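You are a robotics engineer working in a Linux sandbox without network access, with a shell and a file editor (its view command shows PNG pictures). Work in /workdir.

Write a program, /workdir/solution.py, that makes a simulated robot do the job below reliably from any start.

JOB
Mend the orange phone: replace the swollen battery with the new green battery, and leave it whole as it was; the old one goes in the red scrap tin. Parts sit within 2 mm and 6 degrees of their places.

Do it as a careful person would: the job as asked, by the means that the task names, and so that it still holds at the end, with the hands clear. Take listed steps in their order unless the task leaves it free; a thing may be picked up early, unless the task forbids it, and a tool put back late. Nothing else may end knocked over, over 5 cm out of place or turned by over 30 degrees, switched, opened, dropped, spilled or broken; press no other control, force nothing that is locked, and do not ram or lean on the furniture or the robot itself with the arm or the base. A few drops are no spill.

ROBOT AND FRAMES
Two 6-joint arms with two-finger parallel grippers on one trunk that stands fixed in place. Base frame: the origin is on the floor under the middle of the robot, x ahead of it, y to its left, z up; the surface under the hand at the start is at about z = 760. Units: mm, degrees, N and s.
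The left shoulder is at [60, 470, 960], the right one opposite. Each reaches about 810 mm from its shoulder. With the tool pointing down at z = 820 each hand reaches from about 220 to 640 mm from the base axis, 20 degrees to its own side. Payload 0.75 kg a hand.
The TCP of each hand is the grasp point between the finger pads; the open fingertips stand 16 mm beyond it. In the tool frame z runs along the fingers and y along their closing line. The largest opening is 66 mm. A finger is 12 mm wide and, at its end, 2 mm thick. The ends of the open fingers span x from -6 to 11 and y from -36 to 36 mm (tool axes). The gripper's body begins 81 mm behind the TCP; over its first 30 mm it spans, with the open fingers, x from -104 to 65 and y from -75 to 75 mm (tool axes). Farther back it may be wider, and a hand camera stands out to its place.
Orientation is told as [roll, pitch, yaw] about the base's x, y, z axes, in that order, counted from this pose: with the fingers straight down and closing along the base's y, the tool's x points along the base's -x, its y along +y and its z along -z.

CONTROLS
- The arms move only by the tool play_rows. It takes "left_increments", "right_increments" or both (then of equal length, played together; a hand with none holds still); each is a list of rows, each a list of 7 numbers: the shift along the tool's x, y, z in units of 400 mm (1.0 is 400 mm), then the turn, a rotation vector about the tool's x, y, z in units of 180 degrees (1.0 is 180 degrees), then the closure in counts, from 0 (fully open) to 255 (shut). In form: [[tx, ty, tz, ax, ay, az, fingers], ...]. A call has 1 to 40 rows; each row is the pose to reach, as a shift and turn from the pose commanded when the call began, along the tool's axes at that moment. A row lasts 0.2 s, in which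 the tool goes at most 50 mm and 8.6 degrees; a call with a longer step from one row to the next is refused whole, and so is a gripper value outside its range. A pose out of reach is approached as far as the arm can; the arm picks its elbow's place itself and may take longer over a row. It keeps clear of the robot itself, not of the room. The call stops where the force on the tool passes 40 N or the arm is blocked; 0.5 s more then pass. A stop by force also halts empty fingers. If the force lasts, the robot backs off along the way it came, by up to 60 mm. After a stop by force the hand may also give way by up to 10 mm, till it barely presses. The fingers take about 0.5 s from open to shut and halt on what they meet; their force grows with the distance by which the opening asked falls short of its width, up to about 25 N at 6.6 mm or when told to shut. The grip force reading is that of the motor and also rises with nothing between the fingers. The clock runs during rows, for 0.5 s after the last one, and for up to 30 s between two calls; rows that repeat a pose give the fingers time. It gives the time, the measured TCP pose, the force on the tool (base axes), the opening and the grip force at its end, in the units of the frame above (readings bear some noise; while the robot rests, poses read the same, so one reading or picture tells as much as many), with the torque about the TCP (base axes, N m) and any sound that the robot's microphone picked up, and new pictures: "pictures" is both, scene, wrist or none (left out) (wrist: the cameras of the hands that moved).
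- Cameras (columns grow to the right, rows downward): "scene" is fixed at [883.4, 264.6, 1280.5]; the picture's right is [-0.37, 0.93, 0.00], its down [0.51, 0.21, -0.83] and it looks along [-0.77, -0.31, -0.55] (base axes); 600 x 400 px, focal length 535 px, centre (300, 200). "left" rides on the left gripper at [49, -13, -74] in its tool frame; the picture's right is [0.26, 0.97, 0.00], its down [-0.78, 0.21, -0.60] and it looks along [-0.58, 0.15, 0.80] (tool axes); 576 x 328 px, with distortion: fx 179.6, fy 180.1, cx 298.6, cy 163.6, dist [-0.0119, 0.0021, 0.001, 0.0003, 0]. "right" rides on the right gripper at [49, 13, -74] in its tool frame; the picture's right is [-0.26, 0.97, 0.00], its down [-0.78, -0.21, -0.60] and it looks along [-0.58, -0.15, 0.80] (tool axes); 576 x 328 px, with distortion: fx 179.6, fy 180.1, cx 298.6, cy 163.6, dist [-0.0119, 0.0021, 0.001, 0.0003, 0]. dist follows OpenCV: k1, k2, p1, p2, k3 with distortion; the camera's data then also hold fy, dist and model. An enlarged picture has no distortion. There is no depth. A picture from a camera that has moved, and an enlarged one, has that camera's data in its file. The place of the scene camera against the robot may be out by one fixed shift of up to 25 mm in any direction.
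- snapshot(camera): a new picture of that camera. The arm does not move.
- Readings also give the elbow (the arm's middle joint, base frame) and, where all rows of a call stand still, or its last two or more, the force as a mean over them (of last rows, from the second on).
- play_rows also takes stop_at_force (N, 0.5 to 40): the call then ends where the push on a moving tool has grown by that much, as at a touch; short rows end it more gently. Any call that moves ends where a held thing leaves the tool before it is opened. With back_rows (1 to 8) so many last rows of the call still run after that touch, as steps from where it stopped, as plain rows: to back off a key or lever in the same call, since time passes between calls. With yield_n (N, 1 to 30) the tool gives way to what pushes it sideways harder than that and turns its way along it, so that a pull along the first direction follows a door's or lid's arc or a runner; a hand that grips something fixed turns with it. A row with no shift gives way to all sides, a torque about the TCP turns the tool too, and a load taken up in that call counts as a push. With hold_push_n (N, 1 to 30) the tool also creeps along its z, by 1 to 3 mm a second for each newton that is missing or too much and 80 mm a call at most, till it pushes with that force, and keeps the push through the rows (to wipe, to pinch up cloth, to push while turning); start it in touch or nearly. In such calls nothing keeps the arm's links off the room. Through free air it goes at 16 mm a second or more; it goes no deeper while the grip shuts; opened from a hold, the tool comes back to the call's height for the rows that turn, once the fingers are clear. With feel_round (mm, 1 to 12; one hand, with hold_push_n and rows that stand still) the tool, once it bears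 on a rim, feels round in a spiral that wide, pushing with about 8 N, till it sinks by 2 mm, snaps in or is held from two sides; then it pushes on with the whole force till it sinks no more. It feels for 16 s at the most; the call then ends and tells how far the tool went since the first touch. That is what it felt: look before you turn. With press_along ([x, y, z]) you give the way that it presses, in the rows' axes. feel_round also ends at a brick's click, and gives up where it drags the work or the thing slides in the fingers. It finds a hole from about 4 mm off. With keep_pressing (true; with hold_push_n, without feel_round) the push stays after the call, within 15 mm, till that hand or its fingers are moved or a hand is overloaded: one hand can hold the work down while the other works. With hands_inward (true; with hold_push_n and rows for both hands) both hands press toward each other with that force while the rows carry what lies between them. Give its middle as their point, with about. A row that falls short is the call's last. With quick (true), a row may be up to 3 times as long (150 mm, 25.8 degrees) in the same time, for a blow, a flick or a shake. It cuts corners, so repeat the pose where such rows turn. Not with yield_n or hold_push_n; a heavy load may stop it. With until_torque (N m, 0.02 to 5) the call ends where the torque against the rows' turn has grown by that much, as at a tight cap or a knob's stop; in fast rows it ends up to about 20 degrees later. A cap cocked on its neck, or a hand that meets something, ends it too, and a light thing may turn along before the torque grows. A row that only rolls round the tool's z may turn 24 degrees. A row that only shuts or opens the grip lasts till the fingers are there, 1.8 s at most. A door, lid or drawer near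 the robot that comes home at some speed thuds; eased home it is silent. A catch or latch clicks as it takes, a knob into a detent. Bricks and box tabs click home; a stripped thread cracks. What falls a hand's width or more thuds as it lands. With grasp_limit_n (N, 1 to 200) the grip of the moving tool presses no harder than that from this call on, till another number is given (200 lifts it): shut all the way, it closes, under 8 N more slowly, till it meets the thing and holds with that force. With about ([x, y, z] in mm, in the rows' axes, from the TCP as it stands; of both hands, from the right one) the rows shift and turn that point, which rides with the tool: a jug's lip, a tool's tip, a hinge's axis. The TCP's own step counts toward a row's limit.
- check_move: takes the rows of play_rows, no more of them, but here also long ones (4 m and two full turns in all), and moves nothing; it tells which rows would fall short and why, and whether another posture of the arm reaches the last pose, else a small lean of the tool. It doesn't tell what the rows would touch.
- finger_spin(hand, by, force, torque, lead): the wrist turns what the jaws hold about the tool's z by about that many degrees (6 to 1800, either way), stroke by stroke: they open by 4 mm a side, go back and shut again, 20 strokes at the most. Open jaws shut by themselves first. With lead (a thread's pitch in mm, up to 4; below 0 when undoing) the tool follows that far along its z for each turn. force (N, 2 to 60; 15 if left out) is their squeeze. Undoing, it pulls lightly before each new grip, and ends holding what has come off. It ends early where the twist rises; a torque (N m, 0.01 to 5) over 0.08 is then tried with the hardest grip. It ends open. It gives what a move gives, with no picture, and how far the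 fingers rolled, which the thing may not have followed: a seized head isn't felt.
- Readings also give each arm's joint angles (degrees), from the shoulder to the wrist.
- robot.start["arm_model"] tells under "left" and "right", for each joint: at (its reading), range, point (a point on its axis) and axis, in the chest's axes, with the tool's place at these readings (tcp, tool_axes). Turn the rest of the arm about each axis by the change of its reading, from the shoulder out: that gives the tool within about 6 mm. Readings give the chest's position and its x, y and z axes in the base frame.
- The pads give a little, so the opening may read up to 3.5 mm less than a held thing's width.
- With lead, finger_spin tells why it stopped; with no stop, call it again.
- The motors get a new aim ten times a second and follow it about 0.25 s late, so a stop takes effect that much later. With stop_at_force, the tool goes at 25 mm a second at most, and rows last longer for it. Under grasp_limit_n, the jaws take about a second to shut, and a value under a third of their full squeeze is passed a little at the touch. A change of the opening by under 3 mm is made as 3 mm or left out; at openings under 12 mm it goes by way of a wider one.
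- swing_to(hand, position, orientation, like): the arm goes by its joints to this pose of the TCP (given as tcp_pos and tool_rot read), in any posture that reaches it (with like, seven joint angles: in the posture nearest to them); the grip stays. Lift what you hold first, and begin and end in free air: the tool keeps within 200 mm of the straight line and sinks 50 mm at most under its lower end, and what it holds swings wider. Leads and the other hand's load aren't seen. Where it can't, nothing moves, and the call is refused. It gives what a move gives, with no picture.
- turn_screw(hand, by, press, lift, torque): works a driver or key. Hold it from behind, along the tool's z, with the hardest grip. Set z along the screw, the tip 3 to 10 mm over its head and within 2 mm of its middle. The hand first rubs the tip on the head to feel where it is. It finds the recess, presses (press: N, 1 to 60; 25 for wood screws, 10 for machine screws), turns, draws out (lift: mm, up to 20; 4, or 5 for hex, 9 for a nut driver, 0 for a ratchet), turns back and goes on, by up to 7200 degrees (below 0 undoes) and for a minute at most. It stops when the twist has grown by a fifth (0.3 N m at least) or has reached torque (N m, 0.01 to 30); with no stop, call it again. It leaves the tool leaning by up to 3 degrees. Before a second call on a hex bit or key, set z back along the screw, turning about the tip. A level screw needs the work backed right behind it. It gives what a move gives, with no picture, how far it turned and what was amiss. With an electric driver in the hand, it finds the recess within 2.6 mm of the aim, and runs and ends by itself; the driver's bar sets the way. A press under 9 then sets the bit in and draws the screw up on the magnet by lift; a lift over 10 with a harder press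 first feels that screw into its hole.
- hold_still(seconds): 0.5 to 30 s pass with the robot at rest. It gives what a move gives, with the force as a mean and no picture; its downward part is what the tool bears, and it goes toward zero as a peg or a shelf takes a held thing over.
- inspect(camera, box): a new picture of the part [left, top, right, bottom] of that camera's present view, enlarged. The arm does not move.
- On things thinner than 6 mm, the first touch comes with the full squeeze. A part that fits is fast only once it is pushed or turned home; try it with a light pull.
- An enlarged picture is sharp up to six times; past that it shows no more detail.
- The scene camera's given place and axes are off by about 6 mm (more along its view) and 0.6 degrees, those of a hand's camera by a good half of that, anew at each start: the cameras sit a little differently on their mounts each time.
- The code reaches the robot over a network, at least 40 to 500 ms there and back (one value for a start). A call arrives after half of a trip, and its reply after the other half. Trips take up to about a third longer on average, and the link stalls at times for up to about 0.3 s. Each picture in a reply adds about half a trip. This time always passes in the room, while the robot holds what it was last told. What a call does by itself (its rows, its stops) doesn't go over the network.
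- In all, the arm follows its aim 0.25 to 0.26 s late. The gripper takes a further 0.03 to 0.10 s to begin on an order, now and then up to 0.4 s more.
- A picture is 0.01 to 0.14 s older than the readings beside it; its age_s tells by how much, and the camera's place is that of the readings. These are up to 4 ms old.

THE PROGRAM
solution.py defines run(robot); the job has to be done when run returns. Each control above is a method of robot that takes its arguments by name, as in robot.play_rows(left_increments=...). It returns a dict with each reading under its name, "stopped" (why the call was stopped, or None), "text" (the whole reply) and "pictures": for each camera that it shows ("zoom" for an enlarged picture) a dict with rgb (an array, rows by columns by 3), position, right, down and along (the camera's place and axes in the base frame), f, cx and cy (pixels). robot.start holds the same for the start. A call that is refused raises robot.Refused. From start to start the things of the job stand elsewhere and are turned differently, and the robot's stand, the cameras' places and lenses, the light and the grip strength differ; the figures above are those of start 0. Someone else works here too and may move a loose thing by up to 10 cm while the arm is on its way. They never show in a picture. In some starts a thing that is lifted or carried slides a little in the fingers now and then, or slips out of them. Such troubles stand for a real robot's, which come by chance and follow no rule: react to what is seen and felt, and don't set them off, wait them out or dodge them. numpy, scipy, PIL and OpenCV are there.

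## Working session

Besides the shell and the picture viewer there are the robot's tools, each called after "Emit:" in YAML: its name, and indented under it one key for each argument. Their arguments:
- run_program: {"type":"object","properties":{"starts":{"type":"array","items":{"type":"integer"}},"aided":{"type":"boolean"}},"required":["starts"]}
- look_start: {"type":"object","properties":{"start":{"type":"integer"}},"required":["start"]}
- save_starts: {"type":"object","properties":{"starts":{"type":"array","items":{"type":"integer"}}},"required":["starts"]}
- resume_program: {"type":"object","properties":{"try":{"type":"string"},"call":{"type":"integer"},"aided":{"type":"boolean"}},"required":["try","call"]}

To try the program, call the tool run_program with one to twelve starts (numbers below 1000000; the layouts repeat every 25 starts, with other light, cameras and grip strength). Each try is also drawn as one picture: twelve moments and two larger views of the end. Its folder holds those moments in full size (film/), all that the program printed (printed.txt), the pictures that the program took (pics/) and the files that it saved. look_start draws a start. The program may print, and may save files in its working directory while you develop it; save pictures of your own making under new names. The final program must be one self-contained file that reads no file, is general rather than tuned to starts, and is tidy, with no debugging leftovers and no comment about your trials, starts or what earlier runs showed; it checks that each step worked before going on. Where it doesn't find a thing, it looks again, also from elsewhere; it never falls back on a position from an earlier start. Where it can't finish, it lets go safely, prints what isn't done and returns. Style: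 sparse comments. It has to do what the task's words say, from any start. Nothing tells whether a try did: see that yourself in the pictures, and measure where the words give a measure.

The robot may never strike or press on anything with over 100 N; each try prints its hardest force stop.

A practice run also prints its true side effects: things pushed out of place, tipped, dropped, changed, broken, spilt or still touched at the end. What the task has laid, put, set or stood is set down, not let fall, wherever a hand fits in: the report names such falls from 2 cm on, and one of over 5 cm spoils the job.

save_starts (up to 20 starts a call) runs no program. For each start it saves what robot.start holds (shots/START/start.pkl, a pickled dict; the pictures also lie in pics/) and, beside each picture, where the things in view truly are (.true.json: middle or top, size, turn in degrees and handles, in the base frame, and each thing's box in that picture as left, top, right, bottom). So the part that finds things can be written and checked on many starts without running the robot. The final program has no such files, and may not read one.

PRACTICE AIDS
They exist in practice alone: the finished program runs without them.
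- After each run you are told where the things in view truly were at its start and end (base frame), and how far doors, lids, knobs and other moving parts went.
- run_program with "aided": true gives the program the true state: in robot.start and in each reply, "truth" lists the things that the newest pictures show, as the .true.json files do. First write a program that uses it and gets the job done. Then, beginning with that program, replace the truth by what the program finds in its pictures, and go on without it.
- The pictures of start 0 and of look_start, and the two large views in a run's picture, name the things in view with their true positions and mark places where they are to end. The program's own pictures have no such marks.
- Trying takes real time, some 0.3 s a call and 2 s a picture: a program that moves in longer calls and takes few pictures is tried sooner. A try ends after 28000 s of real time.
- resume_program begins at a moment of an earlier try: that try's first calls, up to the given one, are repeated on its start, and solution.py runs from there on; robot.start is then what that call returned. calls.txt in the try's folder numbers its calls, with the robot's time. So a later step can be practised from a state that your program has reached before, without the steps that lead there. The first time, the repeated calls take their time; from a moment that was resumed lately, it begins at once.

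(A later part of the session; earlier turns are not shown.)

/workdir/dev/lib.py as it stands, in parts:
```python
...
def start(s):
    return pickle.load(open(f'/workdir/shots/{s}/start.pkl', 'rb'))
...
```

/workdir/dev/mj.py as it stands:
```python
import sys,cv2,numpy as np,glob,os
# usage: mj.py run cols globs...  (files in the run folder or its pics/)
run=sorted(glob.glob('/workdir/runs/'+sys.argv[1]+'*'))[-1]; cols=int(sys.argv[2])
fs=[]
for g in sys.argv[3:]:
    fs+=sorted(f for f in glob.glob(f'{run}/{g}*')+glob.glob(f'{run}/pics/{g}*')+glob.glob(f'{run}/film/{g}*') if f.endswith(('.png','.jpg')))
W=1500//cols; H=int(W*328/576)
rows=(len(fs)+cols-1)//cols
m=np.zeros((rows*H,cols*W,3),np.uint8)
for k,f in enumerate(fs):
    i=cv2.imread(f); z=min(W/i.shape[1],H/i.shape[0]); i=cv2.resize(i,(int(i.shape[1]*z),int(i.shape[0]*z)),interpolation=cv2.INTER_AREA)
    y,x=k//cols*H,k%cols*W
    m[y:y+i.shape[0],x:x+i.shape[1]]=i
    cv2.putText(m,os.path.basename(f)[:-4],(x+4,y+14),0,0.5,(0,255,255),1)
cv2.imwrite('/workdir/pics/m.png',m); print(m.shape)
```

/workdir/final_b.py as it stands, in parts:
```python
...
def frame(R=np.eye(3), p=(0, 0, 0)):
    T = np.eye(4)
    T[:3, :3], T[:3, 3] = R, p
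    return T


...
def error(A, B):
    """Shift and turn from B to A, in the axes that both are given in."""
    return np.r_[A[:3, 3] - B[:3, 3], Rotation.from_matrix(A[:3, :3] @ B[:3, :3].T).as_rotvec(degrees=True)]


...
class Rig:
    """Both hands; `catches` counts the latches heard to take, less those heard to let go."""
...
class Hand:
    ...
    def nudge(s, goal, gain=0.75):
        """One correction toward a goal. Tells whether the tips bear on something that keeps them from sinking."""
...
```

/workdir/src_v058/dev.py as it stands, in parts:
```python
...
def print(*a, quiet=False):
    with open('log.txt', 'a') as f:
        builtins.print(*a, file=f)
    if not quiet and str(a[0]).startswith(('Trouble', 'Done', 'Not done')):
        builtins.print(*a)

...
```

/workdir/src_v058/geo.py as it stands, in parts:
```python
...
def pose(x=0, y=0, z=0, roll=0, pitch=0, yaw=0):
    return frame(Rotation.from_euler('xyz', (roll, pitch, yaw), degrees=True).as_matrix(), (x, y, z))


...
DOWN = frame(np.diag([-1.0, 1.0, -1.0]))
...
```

View /workdir/pics/m.png

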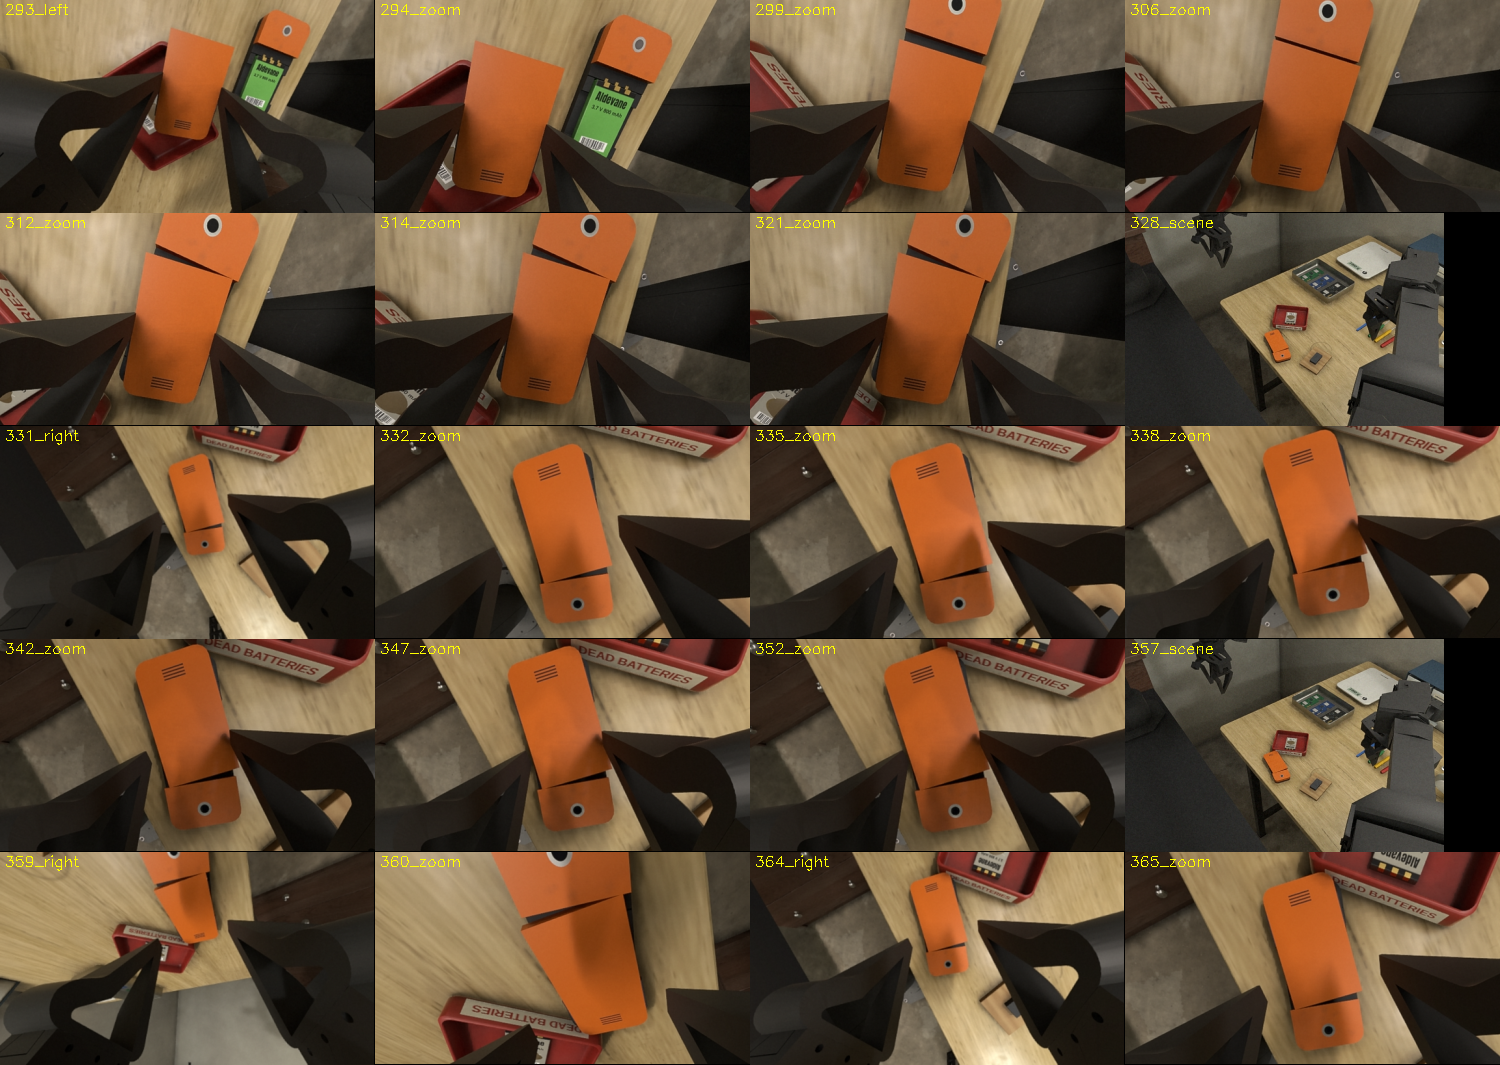

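```bash
cd /workdir && sed -n 175,292p runs/059_start203/calls.txt | awk '{printf "%s:%s:%s  ", $1,$2,substr($4,1,4)} END{print ""}'; ls runs/059_start203/pics/*.png | xargs -n1 basename | tr '\n' ' '; cat runs/059_start203/pics/312_zoom.json; echo; python3 dev/mj.py 059_start203 4 19 20 21 22 23 24 25 26 27 28
```

```text
175:283.8:play  176:285.8:play  177:287.4:play  178:290.9:play  179:291.2:snap  180:296.8:play  181:297.1:snap  182:298.0:insp  183:300.1:play  184:301.2:play  185:301.6:insp  186:303.3:play  187:304.4:play  188:305.5:play  189:306.8:play  190:307.8:play  191:308.9:play  192:309.9:play  193:311.0:play  194:311.3:insp  195:314.2:play  196:314.6:insp  197:316.9:play  198:322.9:play  199:323.2:snap  200:324.6:insp  201:326.5:play  202:328.1:play  203:329.8:play  204:330.9:play  205:331.2:insp  206:332.5:play  207:333.5:play  208:334.8:play  209:335.9:play  210:336.9:play  211:337.3:insp  212:338.6:play  213:339.9:play  214:341.0:play  215:342.0:play  216:343.1:play  217:344.1:play  218:345.2:play  219:346.3:play  220:347.3:play  221:348.4:play  222:348.8:insp  223:350.8:play  224:352.7:play  225:354.5:play  226:356.4:play  227:358.3:play  228:361.2:play  229:363.0:play  230:364.7:play  231:365.0:insp  232:371.6:play  233:371.9:snap  234:378.1:play  235:378.4:snap  236:379.4:insp  237:381.2:play  238:382.3:play  239:382.7:insp  240:383.9:play  241:385.0:play  242:386.1:play  243:387.1:play  244:388.2:play  245:389.3:play  246:390.3:play  247:391.4:play  248:392.4:play  249:393.5:play  250:394.6:play  251:395.6:play  252:396.0:insp  253:398.5:play  254:398.8:insp  255:401.2:play  256:404.4:play  257:404.8:snap  258:405.9:insp  259:407.8:play  260:410.1:play  261:411.7:play  262:412.8:play  263:413.1:insp  264:414.4:play  265:415.5:play  266:416.5:play  267:417.6:play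  268:418.6:play  269:419.0:insp  270:420.3:play  271:421.4:play  272:422.4:play  273:423.6:play  274:424.6:play  275:425.1:insp  276:427.0:play  277:427.4:insp  278:428.9:play  279:430.0:play  280:431.1:play  281:432.1:play  282:433.1:play  283:434.2:play  284:434.6:insp  285:436.3:play  286:437.5:play  287:439.4:play  288:441.0:play  289:445.8:play  290:446.1:snap  291:447.8:snap  292:455.9:play  
000_left.png 000_right.png 000_scene.png 005_zoom.png 008_zoom.png 012_zoom.png 014_scene.png 016_right.png 017_zoom.png 020_scene.png 021_scene.png 022_scene.png 024_right.png 025_zoom.png 029_zoom.png 037_zoom.png 040_zoom.png 044_zoom.png 055_right.png 056_zoom.png 061_right.png 062_zoom.png 064_zoom.png 068_zoom.png 070_zoom.png 074_left.png 076_zoom.png 080_zoom.png 084_zoom.png 086_zoom.png 099_zoom.png 110_left.png 111_zoom.png 113_scene.png 115_right.png 116_zoom.png 119_zoom.png 125_zoom.png 128_zoom.png 134_left.png 135_zoom.png 138_zoom.png 149_zoom.png 151_zoom.png 163_left.png 164_zoom.png 167_zoom.png 177_left.png 178_zoom.png 179_left.png 180_zoom.png 183_scene.png 185_right.png 186_zoom.png 189_zoom.png 199_zoom.png 201_zoom.png 210_scene.png 212_right.png 213_zoom.png 216_zoom.png 226_zoom.png 228_zoom.png 231_right.png 233_zoom.png 238_zoom.png 244_zoom.png 256_zoom.png 266_zoom.png 268_scene.png 270_left.png 271_zoom.png 274_zoom.png 288_zoom.png 290_zoom.png 293_left.png 294_zoom.png 299_zoom.png 306_zoom.png 312_zoom.png 314_zoom.png 321_zoom.png 328_scene.png 329_scene.png 331_right.png 332_zoom.png 335_zoom.png 338_zoom.png 342_zoom.png 347_zoom.png 352_zoom.png 357_scene.png 359_right.png 360_zoom.png 362_scene.png 364_right.png 365_zoom.png 367_scene.png 369_left.png 372_right.png 373_zoom.png 375_scene.png 377_right.png 378_zoom.png 380_scene.png 382_left.png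 385_right.png 386_zoom.png 388_scene.png 390_right.png 391_zoom.png 393_scene.png 395_left.png 398_right.png 399_zoom.png 401_scene.png 403_right.png 404_zoom.png 406_scene.png 408_left.png 411_right.png 412_zoom.png 414_scene.png 416_right.png 417_zoom.png 419_scene.png 421_left.png 424_right.png 425_zoom.png {"position": [361.3, 51.7, 868.5], "right": [-0.9737, -0.2218, 0.0525], "down": [-0.1968, 0.934, 0.2983], "along": [-0.1152, 0.2801, -0.9531], "f": 241.8, "cx": 272.5, "cy": 224.1, "age_s": 0.044}
(1065, 1500, 3)
```

View /workdir/pics/m.png

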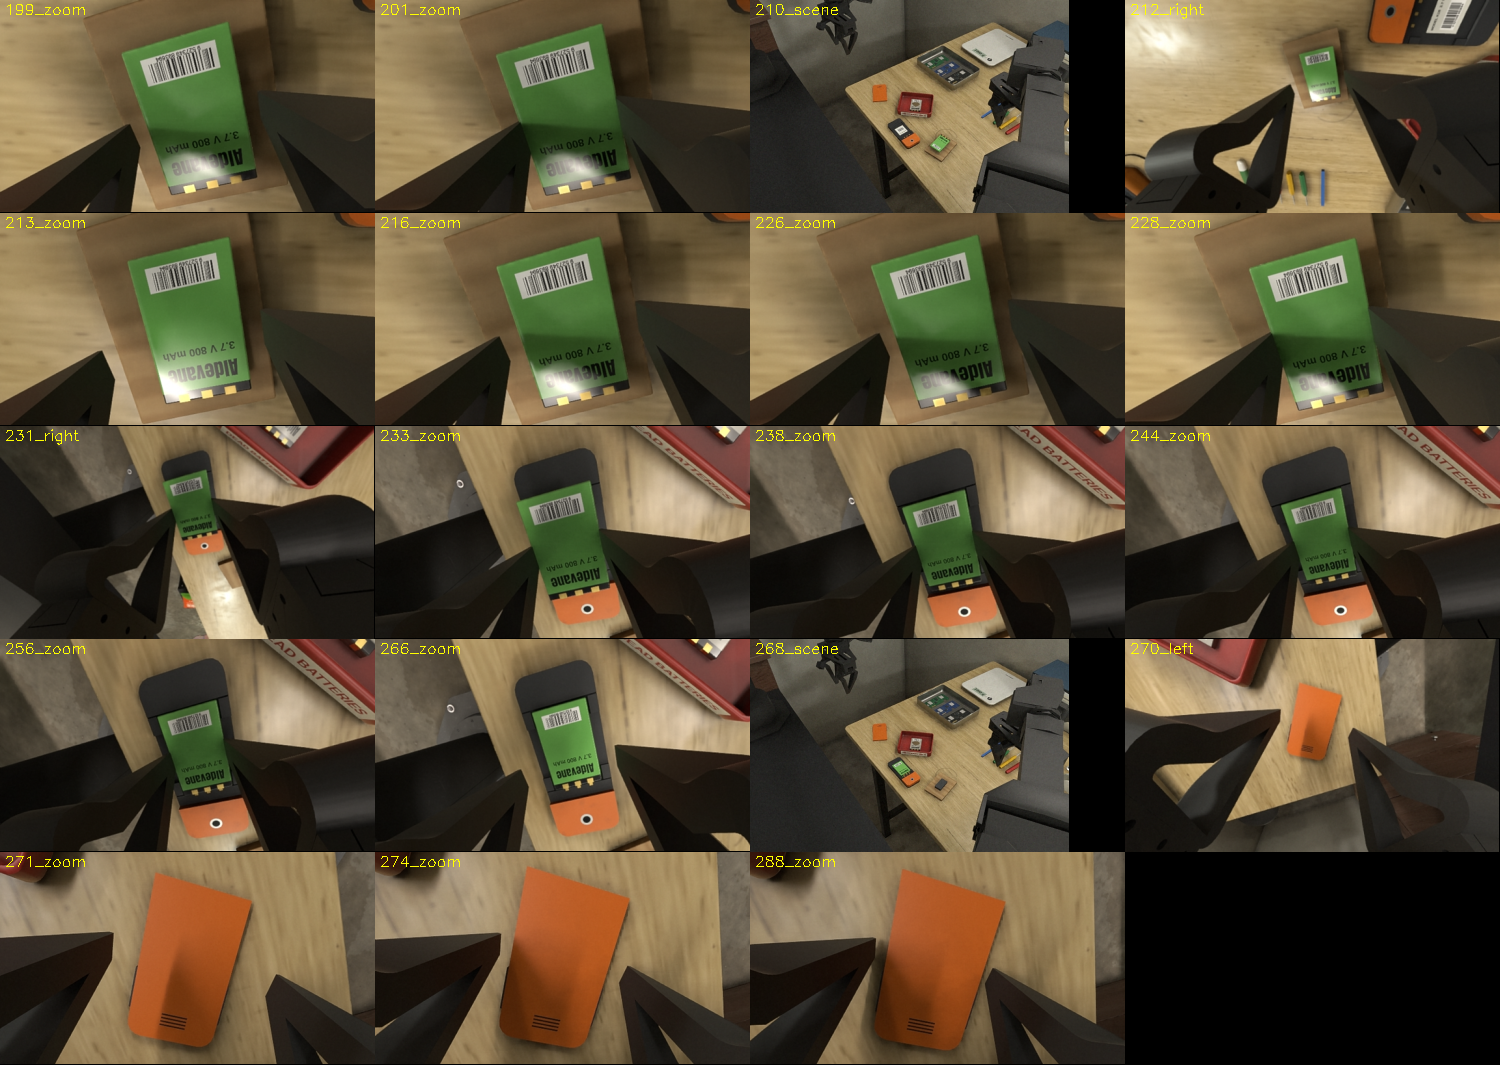

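```bash
cd /workdir && python3 dev/mj.py 059_start208 3 194 197 198 209 211 212 216 217 228 && cp pics/m.png pics/m208.png; sed -n 170,195p runs/059_start208/calls.txt | awk '{printf "%s:%s:%s  ", $1,$2,substr($4,1,4)} END{print ""}'; ls runs/059_start200/pics/*.png | xargs -n1 basename | tail -62 | tr '\n' ' '
```

```text
(852, 1500, 3)
170:234.2:insp  171:235.8:play  172:238.0:play  173:239.1:play  174:240.9:play  175:242.0:play  176:243.6:play  177:245.1:play  178:251.4:play  179:251.5:snap  180:257.9:play  181:258.1:snap  182:258.7:insp  183:263.7:play  184:263.8:snap  185:274.7:play  186:274.8:snap  187:275.3:insp  188:277.2:play  189:282.2:play  190:282.4:snap  191:287.7:play  192:287.8:snap  193:290.7:play  194:299.4:play  195:299.6:snap  
164_zoom.png 166_zoom.png 172_left.png 173_zoom.png 176_zoom.png 181_zoom.png 183_zoom.png 194_left.png 195_zoom.png 199_zoom.png 210_left.png 211_zoom.png 212_left.png 213_zoom.png 215_scene.png 217_right.png 218_zoom.png 220_zoom.png 227_zoom.png 230_zoom.png 233_right.png 234_zoom.png 241_zoom.png 245_zoom.png 252_zoom.png 260_zoom.png 262_scene.png 264_left.png 265_zoom.png 268_zoom.png 275_zoom.png 278_zoom.png 280_zoom.png 283_left.png 284_zoom.png 289_zoom.png 303_zoom.png 311_zoom.png 319_zoom.png 321_scene.png 323_left.png 324_zoom.png 327_zoom.png 335_zoom.png 337_zoom.png 341_zoom.png 350_left.png 351_zoom.png 353_scene.png 355_left.png 356_zoom.png 359_zoom.png 364_zoom.png 366_zoom.png 368_left.png 369_zoom.png 373_left.png 374_zoom.png 380_zoom.png 383_zoom.png 390_zoom.png 397_zoom.png 
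```

View /workdir/pics/m208.png

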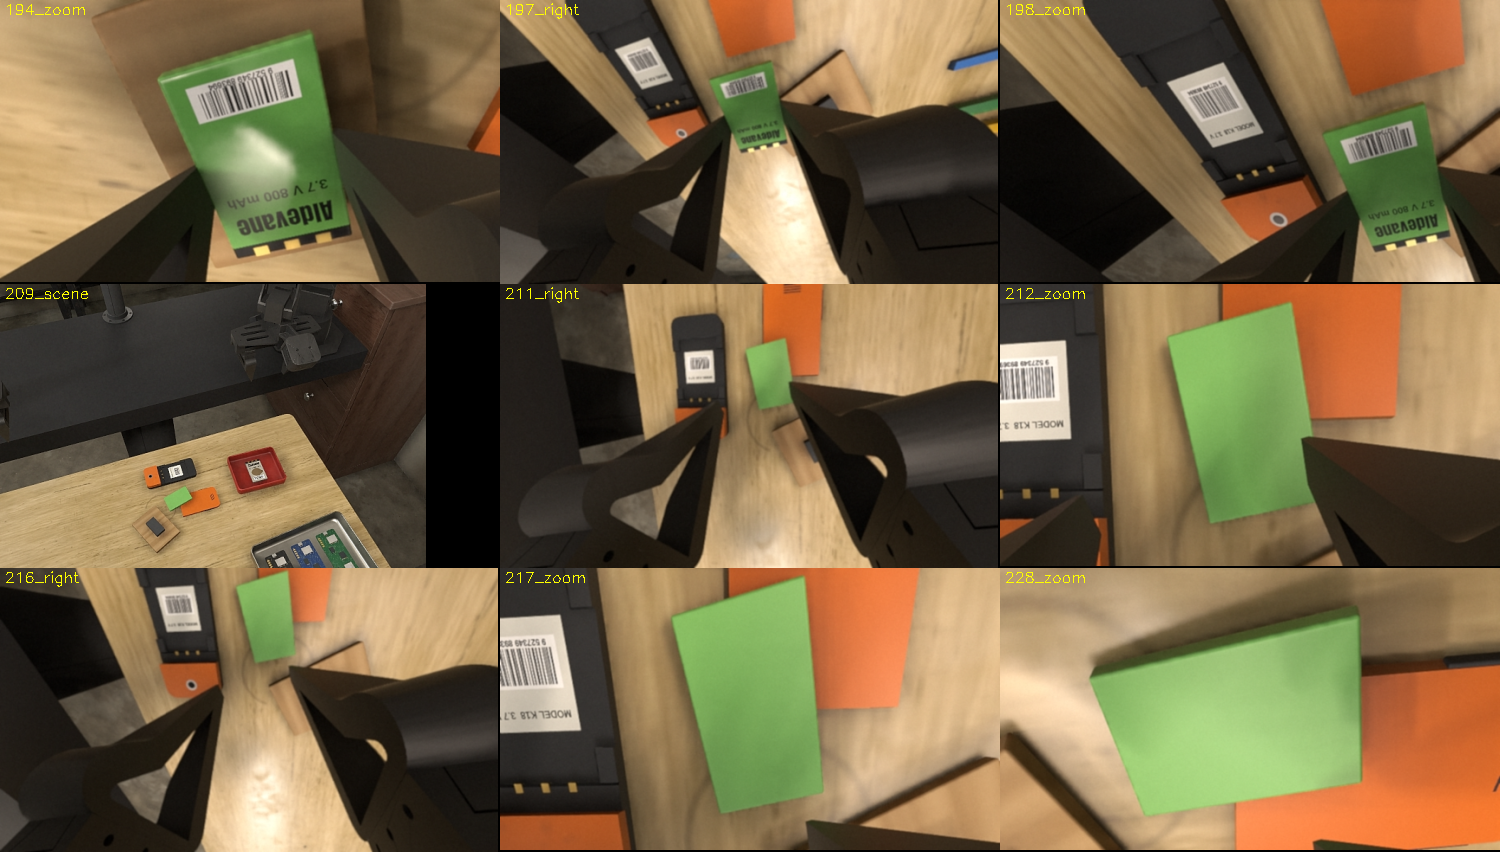

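```bash
cd /workdir && python3 dev/mj.py 059_start200 4 289 303 311 319 324 327 335 337 341 350 351 356 359 364 366 369 380 383 390 397; sed -n 255,360p runs/059_start200/calls.txt | awk '{printf "%s:%s:%s  ", $1,$2,substr($4,1,4)} END{print ""}'
```

```text
(1065, 1500, 3)
255:344.1:play  256:345.0:play  257:345.9:play  258:346.8:play  259:347.7:play  260:348.6:play  261:349.5:play  262:350.3:play  263:351.2:play  264:352.1:play  265:353.0:play  266:353.8:play  267:354.0:insp  268:355.1:play  269:355.9:play  270:356.8:play  271:357.7:play  272:358.6:play  273:359.4:play  274:360.3:play  275:360.5:insp  276:362.4:play  277:364.0:play  278:365.7:play  279:367.8:play  280:369.5:play  281:370.9:play  282:371.1:insp  283:376.3:play  284:376.5:snap  285:382.0:play  286:382.2:snap  287:382.8:insp  288:384.4:play  289:385.3:play  290:385.4:insp  291:386.5:play  292:387.3:play  293:388.4:play  294:389.3:play  295:390.1:play  296:391.0:play  297:391.9:play  298:392.1:insp  299:394.3:play  300:394.4:insp  301:396.4:play  302:399.9:play  303:400.1:insp  304:401.7:play  305:402.6:play  306:403.5:play  307:404.4:play  308:405.3:play  309:406.8:play  310:408.4:play  311:409.9:play  312:410.1:snap  313:410.7:insp  314:414.6:play  315:414.8:snap  316:423.9:play  317:424.1:snap  318:424.6:insp  319:426.1:play  320:427.0:play  321:427.2:insp  322:428.2:play  323:429.1:play  324:429.9:play  325:430.8:play  326:431.0:insp  327:433.1:play  328:433.3:insp  329:435.1:play  330:435.3:snap  331:436.0:insp  332:437.7:play  333:439.8:play  334:440.0:snap  335:441.1:insp  336:442.8:play  337:444.6:play  338:446.1:play  339:447.0:play  340:447.9:play  341:448.0:insp  342:449.0:play  343:450.0:play  344:450.2:insp  345:451.2:play  346:452.1:play  347:452.9:play  348:453.8:play  349:454.7:play  350:455.5:play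  351:455.7:insp  352:457.5:play  353:459.2:play  354:461.3:play  355:462.9:play  356:464.4:play  357:464.6:insp  358:473.3:play  
```

View /workdir/pics/m.png

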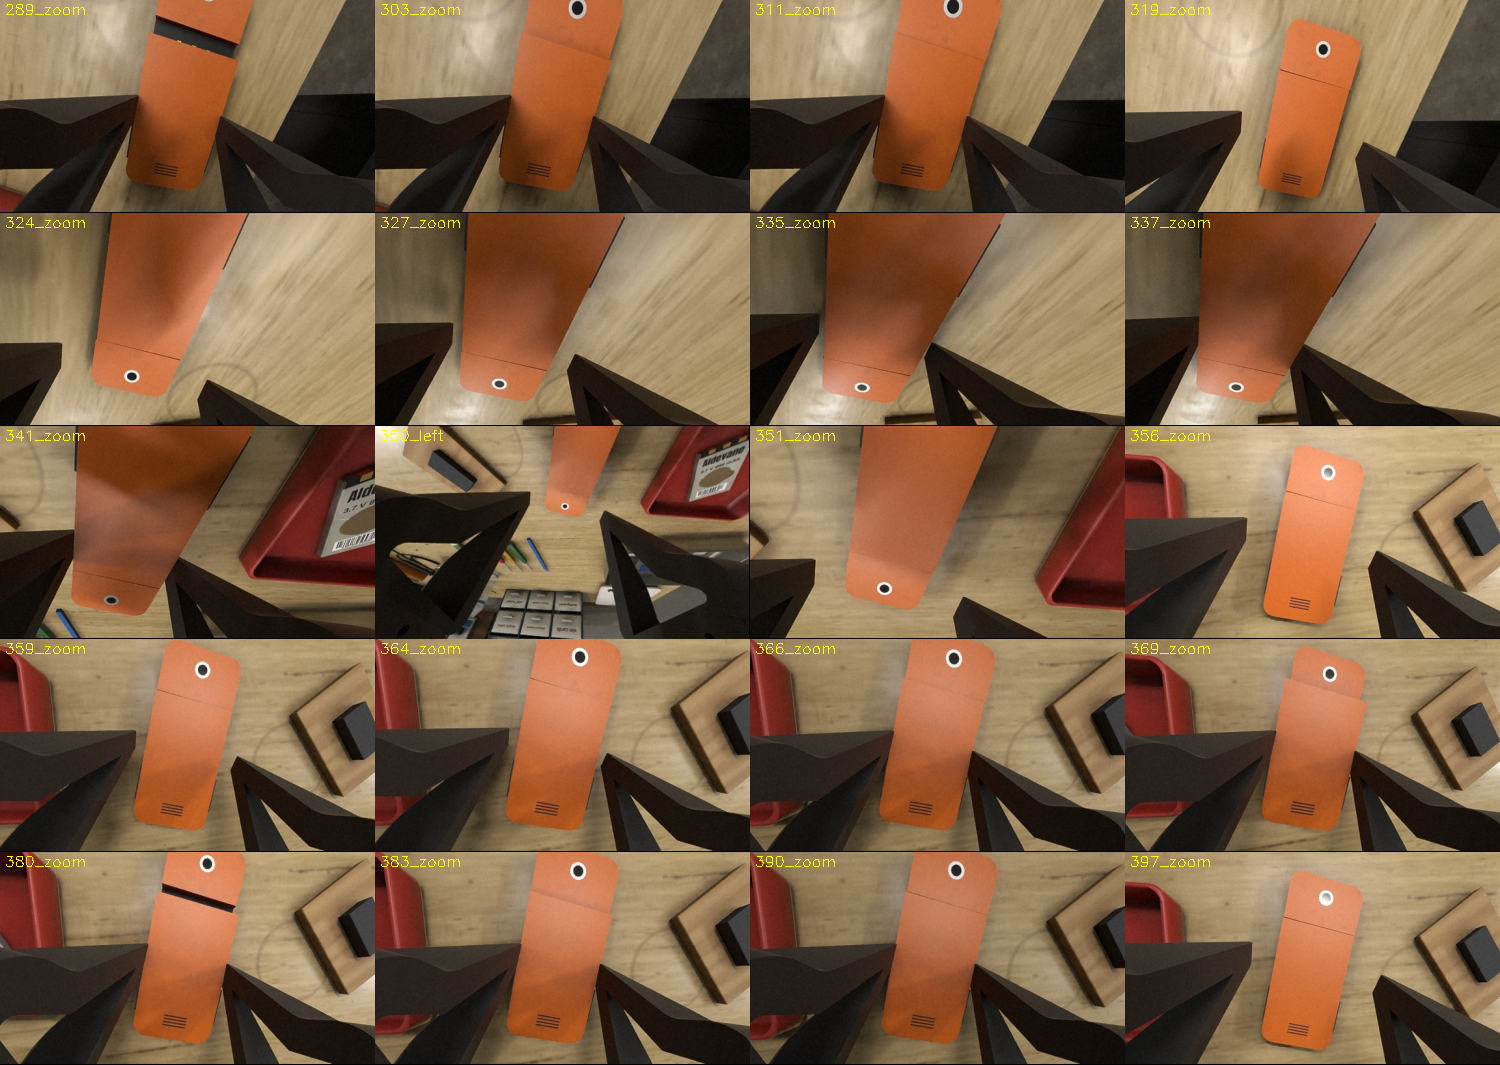

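```bash
cd /workdir; cat > dev/probe.py <<'E'
def run(robot):
    r = robot.start
    print([l for l in r['text'].split('\n') if not l.startswith(('right_', 'chest', 'left_joint', 'left_elbow'))])
    r = robot.snapshot(camera='left')
    for t in r.get('truth', []):
        if t['name'] in ('orange phone', 'orange battery door', 'new green battery'):
            print({k: v for k, v in t.items() if k not in ('box', 'handles')})
E
cp dev/probe.py solution.py
```

```text
(no output)
```

Emit:
resume_program:
  try: "059_start203"
  call: 268
  aided: true

```text
start 203: the program ran to its end; ended at 419 s after 1 calls; force stops 0; side effects: rp cover is still touched; picture: runs/060_start203/film.png
truly, at the start (base frame, mm): orange phone middle [378.0, -152.0, 767.0], turned -83.0 degrees; new green battery middle [411.0, -50.0, 779.0], turned -75.0 degrees; orange battery door middle [363.0, -154.0, 772.0], turned -83.0 degrees; red scrap tin top [451.0, 126.0, 764.0], turned -44.0 degrees; red scrap tin middle [451.0, 126.0, 771.0], turned -44.0 degrees; battery rest middle [411.0, -50.0, 768.0], turned -75.0 degrees; cross-head screwdriver middle [662.0, -130.0, 765.0], turned -2.0 degrees; cleaning brush middle [670.0, -195.0, 768.0], turned 0.0 degrees; star screwdriver middle [662.0, -102.0, 765.0], turned 1.0 degrees; flat screwdriver middle [662.0, -74.0, 765.0], turned 4.0 degrees; scrap circuit board middle [663.0, 155.0, 765.0], turned -87.0 degrees; small steel dish middle [700.0, -275.0, 774.0], turned -90.0 degrees; scrap tray middle [660.0, 210.0, 775.0], turned -87.0 degrees; scrap circuit board middle [660.0, 211.0, 765.0], turned -87.0 degrees; plastic pry tool middle [660.0, -35.0, 762.0], turned 2.0 degrees; black test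 lead plug middle [645.0, -474.0, 797.0], turned -90.0 degrees
truly, at the end (base frame, mm): orange phone middle [354.0, 57.0, 767.0], turned -180.0 degrees; orange battery door middle [353.0, 74.0, 776.0], turned -179.0 degrees; swollen battery middle [451.0, 125.0, 767.0], turned 136.0 degrees; red scrap tin top [451.0, 126.0, 764.0], turned -44.0 degrees; red scrap tin middle [451.0, 126.0, 771.0], turned -44.0 degrees; battery rest middle [411.0, -50.0, 768.0], turned -75.0 degrees; cleaning brush middle [670.0, -195.0, 768.0], turned 0.0 degrees; cross-head screwdriver middle [662.0, -130.0, 765.0], turned -2.0 degrees; star screwdriver middle [662.0, -102.0, 765.0], turned 1.0 degrees; scrap circuit board middle [663.0, 155.0, 765.0], turned -87.0 degrees; flat screwdriver middle [662.0, -74.0, 765.0], turned 4.0 degrees; plastic pry tool middle [660.0, -35.0, 762.0], turned 2.0 degrees; scrap tray middle [660.0, 210.0, 775.0], turned -87.0 degrees; scrap circuit board middle [660.0, 211.0, 765.0], turned -87.0 degrees; small steel dish middle [700.0, -275.0, 774.0], turned -90.0 degrees; scrap circuit board middle [657.0, 267.0, 765.0], turned -87.0 degrees
['time_s: 418.6', 'left_tcp_pos: [350.8, 76.0, 788.2]', 'left_tool_rot: [-2.4, 19.1, 87.5]', 'left_ft_force: [1.8, -2.6, -2.0]', 'left_torque: [0.03, 0.11, 0.0]', 'left_opening: 47.1', 'left_finger_force: 32.6', "left joints allow a turn about the tool's z of: [290.0, -50.0]"]
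{'name': 'orange phone', 'centre': [354.0, 57.0, 767.0], 'size': [48.0, 112.0, 14.0], 'yaw': -180.0, 'tilt': 0, 'foot_top_z': [760.0, 774.0]}
{'name': 'new green battery', 'centre': [354.0, 67.0, 769.0], 'size': [34.0, 53.0, 5.0], 'yaw': -179.0, 'tilt': 0, 'foot_top_z': [767.0, 772.0]}
{'name': 'orange battery door', 'centre': [353.0, 74.0, 776.0], 'size': [50.0, 82.0, 5.0], 'yaw': -179.0, 'tilt': 1, 'foot_top_z': [773.0, 779.0]}
```

Emit:
resume_program:
  try: "059_start203"
  call: 271
  aided: true

```text
start 203: the program ran to its end; ended at 422 s after 1 calls; force stops 0; side effects: rp cover is still touched; picture: runs/061_start203/film.png
truly, at the start (base frame, mm): orange phone middle [378.0, -152.0, 767.0], turned -83.0 degrees; new green battery middle [411.0, -50.0, 779.0], turned -75.0 degrees; orange battery door middle [363.0, -154.0, 772.0], turned -83.0 degrees; red scrap tin top [451.0, 126.0, 764.0], turned -44.0 degrees; red scrap tin middle [451.0, 126.0, 771.0], turned -44.0 degrees; battery rest middle [411.0, -50.0, 768.0], turned -75.0 degrees; cross-head screwdriver middle [662.0, -130.0, 765.0], turned -2.0 degrees; cleaning brush middle [670.0, -195.0, 768.0], turned 0.0 degrees; star screwdriver middle [662.0, -102.0, 765.0], turned 1.0 degrees; flat screwdriver middle [662.0, -74.0, 765.0], turned 4.0 degrees; scrap circuit board middle [663.0, 155.0, 765.0], turned -87.0 degrees; small steel dish middle [700.0, -275.0, 774.0], turned -90.0 degrees; scrap tray middle [660.0, 210.0, 775.0], turned -87.0 degrees; scrap circuit board middle [660.0, 211.0, 765.0], turned -87.0 degrees; plastic pry tool middle [660.0, -35.0, 762.0], turned 2.0 degrees; black test lead plug middle [645.0, -474.0, 797.0], turned -90.0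 degrees
truly, at the end (base frame, mm): orange phone middle [353.0, 55.0, 767.0], turned 175.0 degrees; orange battery door middle [353.0, 73.0, 774.0], turned -179.0 degrees; swollen battery middle [451.0, 125.0, 767.0], turned 136.0 degrees; red scrap tin top [451.0, 126.0, 764.0], turned -44.0 degrees; red scrap tin middle [451.0, 126.0, 771.0], turned -44.0 degrees; battery rest middle [411.0, -50.0, 768.0], turned -75.0 degrees; cleaning brush middle [670.0, -195.0, 768.0], turned 0.0 degrees; cross-head screwdriver middle [662.0, -130.0, 765.0], turned -2.0 degrees; star screwdriver middle [662.0, -102.0, 765.0], turned 1.0 degrees; scrap circuit board middle [663.0, 155.0, 765.0], turned -87.0 degrees; flat screwdriver middle [662.0, -74.0, 765.0], turned 4.0 degrees; plastic pry tool middle [660.0, -35.0, 762.0], turned 2.0 degrees; scrap tray middle [660.0, 210.0, 775.0], turned -87.0 degrees; scrap circuit board middle [660.0, 211.0, 765.0], turned -87.0 degrees; small steel dish middle [700.0, -275.0, 774.0], turned -90.0 degrees; scrap circuit board middle [657.0, 267.0, 765.0], turned -87.0 degrees
['time_s: 421.4', 'left_tcp_pos: [350.8, 74.9, 785.8]', 'left_tool_rot: [-2.1, 19.2, 87.7]', 'left_ft_force: [-2.9, 2.6, 1.0]', 'left_torque: [0.02, 0.02, -0.02]', 'left_opening: 47.1', 'left_finger_force: 32.6', "left joints allow a turn about the tool's z of: [290.0, -50.0]"]
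{'name': 'orange phone', 'centre': [353.0, 55.0, 767.0], 'size': [48.0, 112.0, 14.0], 'yaw': 175.0, 'tilt': 0, 'foot_top_z': [760.0, 774.0]}
{'name': 'orange battery door', 'centre': [353.0, 73.0, 774.0], 'size': [50.0, 82.0, 5.0], 'yaw': -179.0, 'tilt': 1, 'foot_top_z': [771.0, 776.0]}
```

Emit:
resume_program:
  try: "059_start203"
  call: 274
  aided: true

```text
start 203: the program ran to its end; ended at 425 s after 1 calls; force stops 0; side effects: rp cover is still touched; picture: runs/062_start203/film.png
truly, at the start (base frame, mm): orange phone middle [378.0, -152.0, 767.0], turned -83.0 degrees; new green battery middle [411.0, -50.0, 779.0], turned -75.0 degrees; orange battery door middle [363.0, -154.0, 772.0], turned -83.0 degrees; red scrap tin top [451.0, 126.0, 764.0], turned -44.0 degrees; red scrap tin middle [451.0, 126.0, 771.0], turned -44.0 degrees; battery rest middle [411.0, -50.0, 768.0], turned -75.0 degrees; cross-head screwdriver middle [662.0, -130.0, 765.0], turned -2.0 degrees; cleaning brush middle [670.0, -195.0, 768.0], turned 0.0 degrees; star screwdriver middle [662.0, -102.0, 765.0], turned 1.0 degrees; flat screwdriver middle [662.0, -74.0, 765.0], turned 4.0 degrees; scrap circuit board middle [663.0, 155.0, 765.0], turned -87.0 degrees; small steel dish middle [700.0, -275.0, 774.0], turned -90.0 degrees; scrap tray middle [660.0, 210.0, 775.0], turned -87.0 degrees; scrap circuit board middle [660.0, 211.0, 765.0], turned -87.0 degrees; plastic pry tool middle [660.0, -35.0, 762.0], turned 2.0 degrees; black test lead plug middle [645.0, -474.0, 797.0], turned -90.0 degrees
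truly, at the end (base frame, mm): orange phone middle [354.0, 55.0, 767.0], turned 175.0 degrees; orange battery door middle [354.0, 72.0, 771.0], turned -179.0 degrees; swollen battery middle [451.0, 125.0, 767.0], turned 136.0 degrees; red scrap tin top [451.0, 126.0, 764.0], turned -44.0 degrees; red scrap tin middle [451.0, 126.0, 771.0], turned -44.0 degrees; battery rest middle [411.0, -50.0, 768.0], turned -75.0 degrees; cleaning brush middle [670.0, -195.0, 768.0], turned 0.0 degrees; cross-head screwdriver middle [662.0, -130.0, 765.0], turned -2.0 degrees; star screwdriver middle [662.0, -102.0, 765.0], turned 1.0 degrees; scrap circuit board middle [663.0, 155.0, 765.0], turned -87.0 degrees; flat screwdriver middle [662.0, -74.0, 765.0], turned 4.0 degrees; plastic pry tool middle [660.0, -35.0, 762.0], turned 2.0 degrees; scrap tray middle [660.0, 210.0, 775.0], turned -87.0 degrees; scrap circuit board middle [660.0, 211.0, 765.0], turned -87.0 degrees; small steel dish middle [700.0, -275.0, 774.0], turned -90.0 degrees; scrap circuit board middle [657.0, 267.0, 765.0], turned -87.0 degrees
['time_s: 424.6', 'left_tcp_pos: [351.7, 73.6, 783.7]', 'left_tool_rot: [-2.0, 19.4, 88.2]', 'left_ft_force: [-2.6, 3.2, 7.9]', 'left_torque: [0.05, 0.17, 0.02]', 'left_opening: 47.1', 'left_finger_force: 32.6', "left joints allow a turn about the tool's z of: [290.0, -50.0]"]
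{'name': 'orange phone', 'centre': [354.0, 55.0, 767.0], 'size': [48.0, 112.0, 14.0], 'yaw': 175.0, 'tilt': 0, 'foot_top_z': [760.0, 774.0]}
{'name': 'orange battery door', 'centre': [354.0, 72.0, 771.0], 'size': [50.0, 82.0, 5.0], 'yaw': -179.0, 'tilt': 0, 'foot_top_z': [769.0, 774.0]}
```

Emit:
resume_program:
  try: "059_start203"
  call: 276
  aided: true

```text
start 203: the program ran to its end; ended at 428 s after 1 calls; force stops 0; side effects: rp cover is still touched; picture: runs/063_start203/film.png
truly, at the start (base frame, mm): orange phone middle [378.0, -152.0, 767.0], turned -83.0 degrees; new green battery middle [411.0, -50.0, 779.0], turned -75.0 degrees; orange battery door middle [363.0, -154.0, 772.0], turned -83.0 degrees; red scrap tin top [451.0, 126.0, 764.0], turned -44.0 degrees; red scrap tin middle [451.0, 126.0, 771.0], turned -44.0 degrees; battery rest middle [411.0, -50.0, 768.0], turned -75.0 degrees; cross-head screwdriver middle [662.0, -130.0, 765.0], turned -2.0 degrees; cleaning brush middle [670.0, -195.0, 768.0], turned 0.0 degrees; star screwdriver middle [662.0, -102.0, 765.0], turned 1.0 degrees; flat screwdriver middle [662.0, -74.0, 765.0], turned 4.0 degrees; scrap circuit board middle [663.0, 155.0, 765.0], turned -87.0 degrees; small steel dish middle [700.0, -275.0, 774.0], turned -90.0 degrees; scrap tray middle [660.0, 210.0, 775.0], turned -87.0 degrees; scrap circuit board middle [660.0, 211.0, 765.0], turned -87.0 degrees; plastic pry tool middle [660.0, -35.0, 762.0], turned 2.0 degrees; black test lead plug middle [645.0, -474.0, 797.0], turned -90.0 degrees
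truly, at the end (base frame, mm): orange phone middle [353.0, 55.0, 770.0], turned 168.0 degrees; orange battery door middle [355.0, 72.0, 775.0], turned 175.0 degrees; swollen battery middle [451.0, 125.0, 767.0], turned 136.0 degrees; red scrap tin top [451.0, 126.0, 764.0], turned -44.0 degrees; red scrap tin middle [451.0, 126.0, 771.0], turned -44.0 degrees; battery rest middle [411.0, -50.0, 768.0], turned -75.0 degrees; cleaning brush middle [670.0, -195.0, 768.0], turned 0.0 degrees; cross-head screwdriver middle [662.0, -130.0, 765.0], turned -2.0 degrees; star screwdriver middle [662.0, -102.0, 765.0], turned 1.0 degrees; scrap circuit board middle [663.0, 155.0, 765.0], turned -87.0 degrees; flat screwdriver middle [662.0, -74.0, 765.0], turned 4.0 degrees; plastic pry tool middle [660.0, -35.0, 762.0], turned 2.0 degrees; scrap tray middle [660.0, 210.0, 775.0], turned -87.0 degrees; scrap circuit board middle [660.0, 211.0, 765.0], turned -87.0 degrees; small steel dish middle [700.0, -275.0, 774.0], turned -90.0 degrees; scrap circuit board middle [657.0, 267.0, 765.0], turned -87.0 degrees
['time_s: 427.0', 'left_tcp_pos: [353.2, 74.0, 786.9]', 'left_tool_rot: [-1.8, 19.0, 81.7]', 'left_ft_force: [-3.3, 2.7, 0.1]', 'left_torque: [0.0, -0.06, 0.0]', 'left_opening: 47.1', 'left_finger_force: 32.6', "left joints allow a turn about the tool's z of: [290.0, -60.0]", 'heard: snap']
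{'name': 'orange phone', 'centre': [353.0, 55.0, 770.0], 'size': [48.0, 112.0, 14.0], 'yaw': 168.0, 'tilt': 0, 'foot_top_z': [763.0, 778.0]}
{'name': 'orange battery door', 'centre': [355.0, 72.0, 775.0], 'size': [50.0, 82.0, 5.0], 'yaw': 175.0, 'tilt': 0, 'foot_top_z': [772.0, 778.0]}
```

```bash
cd /workdir && cat src/geo.py > solution.py && cat >> solution.py <<'E'

def run(robot):
    r = robot.start
    for k in range(16):
        R = (pose(0, 0, 0, *r['left_tool_rot']) @ DOWN)[:3, :3]
        d = R.T @ np.array([0, -0.3 if k < 6 else 0, -0.8]) / 400
        r = robot.play_rows(left_increments=[[*map(float, d), 0, 0, 0, 255]] * 2)
        p = robot.inspect(camera='left', box=[170, 0, 460, 200])
        tr = {t['name'].split()[-1]: t for t in p['truth'] if t['name'] in ('orange phone', 'orange battery door')}
        print(k, r['left_tcp_pos'], r['left_tool_rot'], r['left_ft_force'], [(n, t['centre'], t['yaw'], t['tilt']) for n, t in tr.items()], 'snap' in r['text'])
E
```

```text
(no output)
```

Emit:
resume_program:
  try: "059_start203"
  call: 268
  aided: true

```text
start 203: the program ran to its end; ended at 447 s after 32 calls; force stops 0; side effects: rp cover is still touched; picture: runs/064_start203/film.png
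truly, at the start (base frame, mm): orange phone middle [378.0, -152.0, 767.0], turned -83.0 degrees; new green battery middle [411.0, -50.0, 779.0], turned -75.0 degrees; orange battery door middle [363.0, -154.0, 772.0], turned -83.0 degrees; red scrap tin top [451.0, 126.0, 764.0], turned -44.0 degrees; red scrap tin middle [451.0, 126.0, 771.0], turned -44.0 degrees; battery rest middle [411.0, -50.0, 768.0], turned -75.0 degrees; cross-head screwdriver middle [662.0, -130.0, 765.0], turned -2.0 degrees; cleaning brush middle [670.0, -195.0, 768.0], turned 0.0 degrees; star screwdriver middle [662.0, -102.0, 765.0], turned 1.0 degrees; flat screwdriver middle [662.0, -74.0, 765.0], turned 4.0 degrees; scrap circuit board middle [663.0, 155.0, 765.0], turned -87.0 degrees; small steel dish middle [700.0, -275.0, 774.0], turned -90.0 degrees; scrap tray middle [660.0, 210.0, 775.0], turned -87.0 degrees; scrap circuit board middle [660.0, 211.0, 765.0], turned -87.0 degrees; plastic pry tool middle [660.0, -35.0, 762.0], turned 2.0 degrees; black test lead plug middle [645.0, -474.0, 797.0], turned -90.0 degrees
truly, at the end (base frame, mm): orange phone middle [354.0, 56.0, 767.0], turned -179.0 degrees; orange battery door middle [356.0, 70.0, 776.0], turned -179.0 degrees; swollen battery middle [451.0, 125.0, 767.0], turned 136.0 degrees; red scrap tin top [451.0, 126.0, 764.0], turned -44.0 degrees; red scrap tin middle [451.0, 126.0, 771.0], turned -44.0 degrees; battery rest middle [411.0, -50.0, 768.0], turned -75.0 degrees; cleaning brush middle [670.0, -195.0, 768.0], turned 0.0 degrees; cross-head screwdriver middle [662.0, -130.0, 765.0], turned -2.0 degrees; star screwdriver middle [662.0, -102.0, 765.0], turned 1.0 degrees; scrap circuit board middle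 [663.0, 155.0, 765.0], turned -87.0 degrees; flat screwdriver middle [662.0, -74.0, 765.0], turned 4.0 degrees; plastic pry tool middle [660.0, -35.0, 762.0], turned 2.0 degrees; scrap tray middle [660.0, 210.0, 775.0], turned -87.0 degrees; scrap circuit board middle [660.0, 211.0, 765.0], turned -87.0 degrees; small steel dish middle [700.0, -275.0, 774.0], turned -90.0 degrees; scrap circuit board middle [657.0, 267.0, 765.0], turned -87.0 degrees
0 [350.9, 76.0, 788.2] [-2.5, 19.1, 87.5] [2.1, -3.8, -1.7] [('phone', [354.0, 57.0, 767.0], -180.0, 0), ('door', [353.0, 74.0, 776.0], -179.0, 1)] False
1 [350.7, 75.5, 788.3] [-2.6, 19.2, 87.4] [2.6, -2.5, -1.5] [('phone', [354.0, 57.0, 767.0], -180.0, 0), ('door', [353.0, 74.0, 776.0], -179.0, 1)] False
2 [350.6, 75.2, 788.3] [-2.6, 19.2, 87.4] [1.0, -1.1, -0.7] [('phone', [354.0, 57.0, 767.0], -180.0, 0), ('door', [353.0, 73.0, 776.0], -179.0, 1)] False
3 [350.8, 75.0, 788.3] [-2.7, 19.3, 87.4] [1.4, -0.6, -0.9] [('phone', [354.0, 57.0, 767.0], -180.0, 0), ('door', [353.0, 73.0, 776.0], -179.0, 1)] False
4 [351.1, 74.8, 788.4] [-2.8, 19.3, 87.4] [1.3, -0.6, -0.1] [('phone', [354.0, 57.0, 767.0], -180.0, 0), ('door', [354.0, 73.0, 776.0], -179.0, 1)] False
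5 [351.4, 74.4, 788.7] [-2.9, 19.4, 87.3] [0.9, 0.0, -0.1] [('phone', [354.0, 57.0, 767.0], -180.0, 0), ('door', [354.0, 73.0, 776.0], -179.0, 1)] False
6 [351.6, 74.1, 788.7] [-3.0, 19.4, 87.3] [-1.2, 0.1, -0.2] [('phone', [354.0, 57.0, 767.0], -180.0, 0), ('door', [354.0, 73.0, 776.0], -179.0, 1)] False
7 [351.7, 73.9, 788.8] [-3.0, 19.5, 87.3] [-0.3, -0.1, 0.8] [('phone', [354.0, 57.0, 767.0], -180.0, 0), ('door', [354.0, 72.0, 776.0], -179.0, 1)] False
8 [351.7, 73.7, 788.9] [-3.1, 19.6, 87.2] [-1.3, 0.5, 1.1] [('phone', [354.0, 57.0, 767.0], -180.0, 0), ('door', [354.0, 72.0, 777.0], -179.0, 1)] False
9 [351.9, 73.5, 789.0] [-3.1, 19.6, 87.2] [-0.9, 1.2, 1.0] [('phone', [354.0, 57.0, 767.0], -180.0, 0), ('door', [355.0, 72.0, 777.0], -179.0, 2)] False
10 [352.5, 73.1, 788.9] [-3.3, 19.8, 87.2] [-0.2, 0.3, 0.3] [('phone', [354.0, 57.0, 767.0], -180.0, 0), ('door', [355.0, 71.0, 777.0], -179.0, 2)] False
11 [352.5, 73.1, 788.8] [-3.3, 19.8, 87.2] [-1.7, 2.1, 2.3] [('phone', [354.0, 57.0, 767.0], -180.0, 0), ('door', [355.0, 71.0, 777.0], -179.0, 2)] False
12 [352.5, 73.1, 788.8] [-3.3, 19.8, 87.2] [-1.6, 2.0, 2.8] [('phone', [354.0, 57.0, 767.0], -180.0, 0), ('door', [355.0, 71.0, 777.0], -179.0, 2)] False
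13 [352.7, 72.7, 788.7] [-3.4, 19.9, 87.1] [-0.9, 1.9, 4.6] [('phone', [354.0, 56.0, 767.0], -179.0, 0), ('door', [355.0, 71.0, 777.0], -179.0, 2)] False
14 [353.2, 72.2, 788.5] [-3.5, 20.0, 87.1] [-1.6, 0.9, 2.9] [('phone', [354.0, 56.0, 767.0], -179.0, 0), ('door', [356.0, 71.0, 776.0], -179.0, 2)] False
15 [353.2, 72.2, 788.3] [-3.5, 20.1, 87.1] [-2.6, 2.4, 5.1] [('phone', [354.0, 56.0, 767.0], -179.0, 0), ('door', [356.0, 70.0, 776.0], -179.0, 3)] False
```

```bash
cd /workdir && cp final_b.py solution.py && cat >> solution.py <<'E'

np.set_printoptions(suppress=True, precision=1)
class Fake:
    def __init__(s, robot):
        s.r = robot
        s.start = dict(robot.start)
        s.start['pictures'] = {k: robot.snapshot(camera=k)['pictures'][k] for k in ('left', 'right')}
    def __getattr__(s, k): return getattr(s.r, k)

def run(robot):
    rig = Rig(Fake(robot)); h = rig.hands[0]
    h.slack = np.zeros(6)
    T0 = h.T
    for k in range(1, 15):
        h.nudge(frame(p=(0, -min(0.3 * k, 1.1), -0.4 * k)) @ T0)
        p = robot.inspect(camera='left', box=[130, 0, 460, 230])
        tr = {t['name'].split()[-1]: t for t in p['truth'] if t['name'] in ('orange phone', 'orange battery door')}
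        print(k, error(h.T, T0), h.force, [(n, t['centre'], t['yaw'], t['tilt']) for n, t in tr.items()], rig.catches)
E
```

```text
(no output)
```

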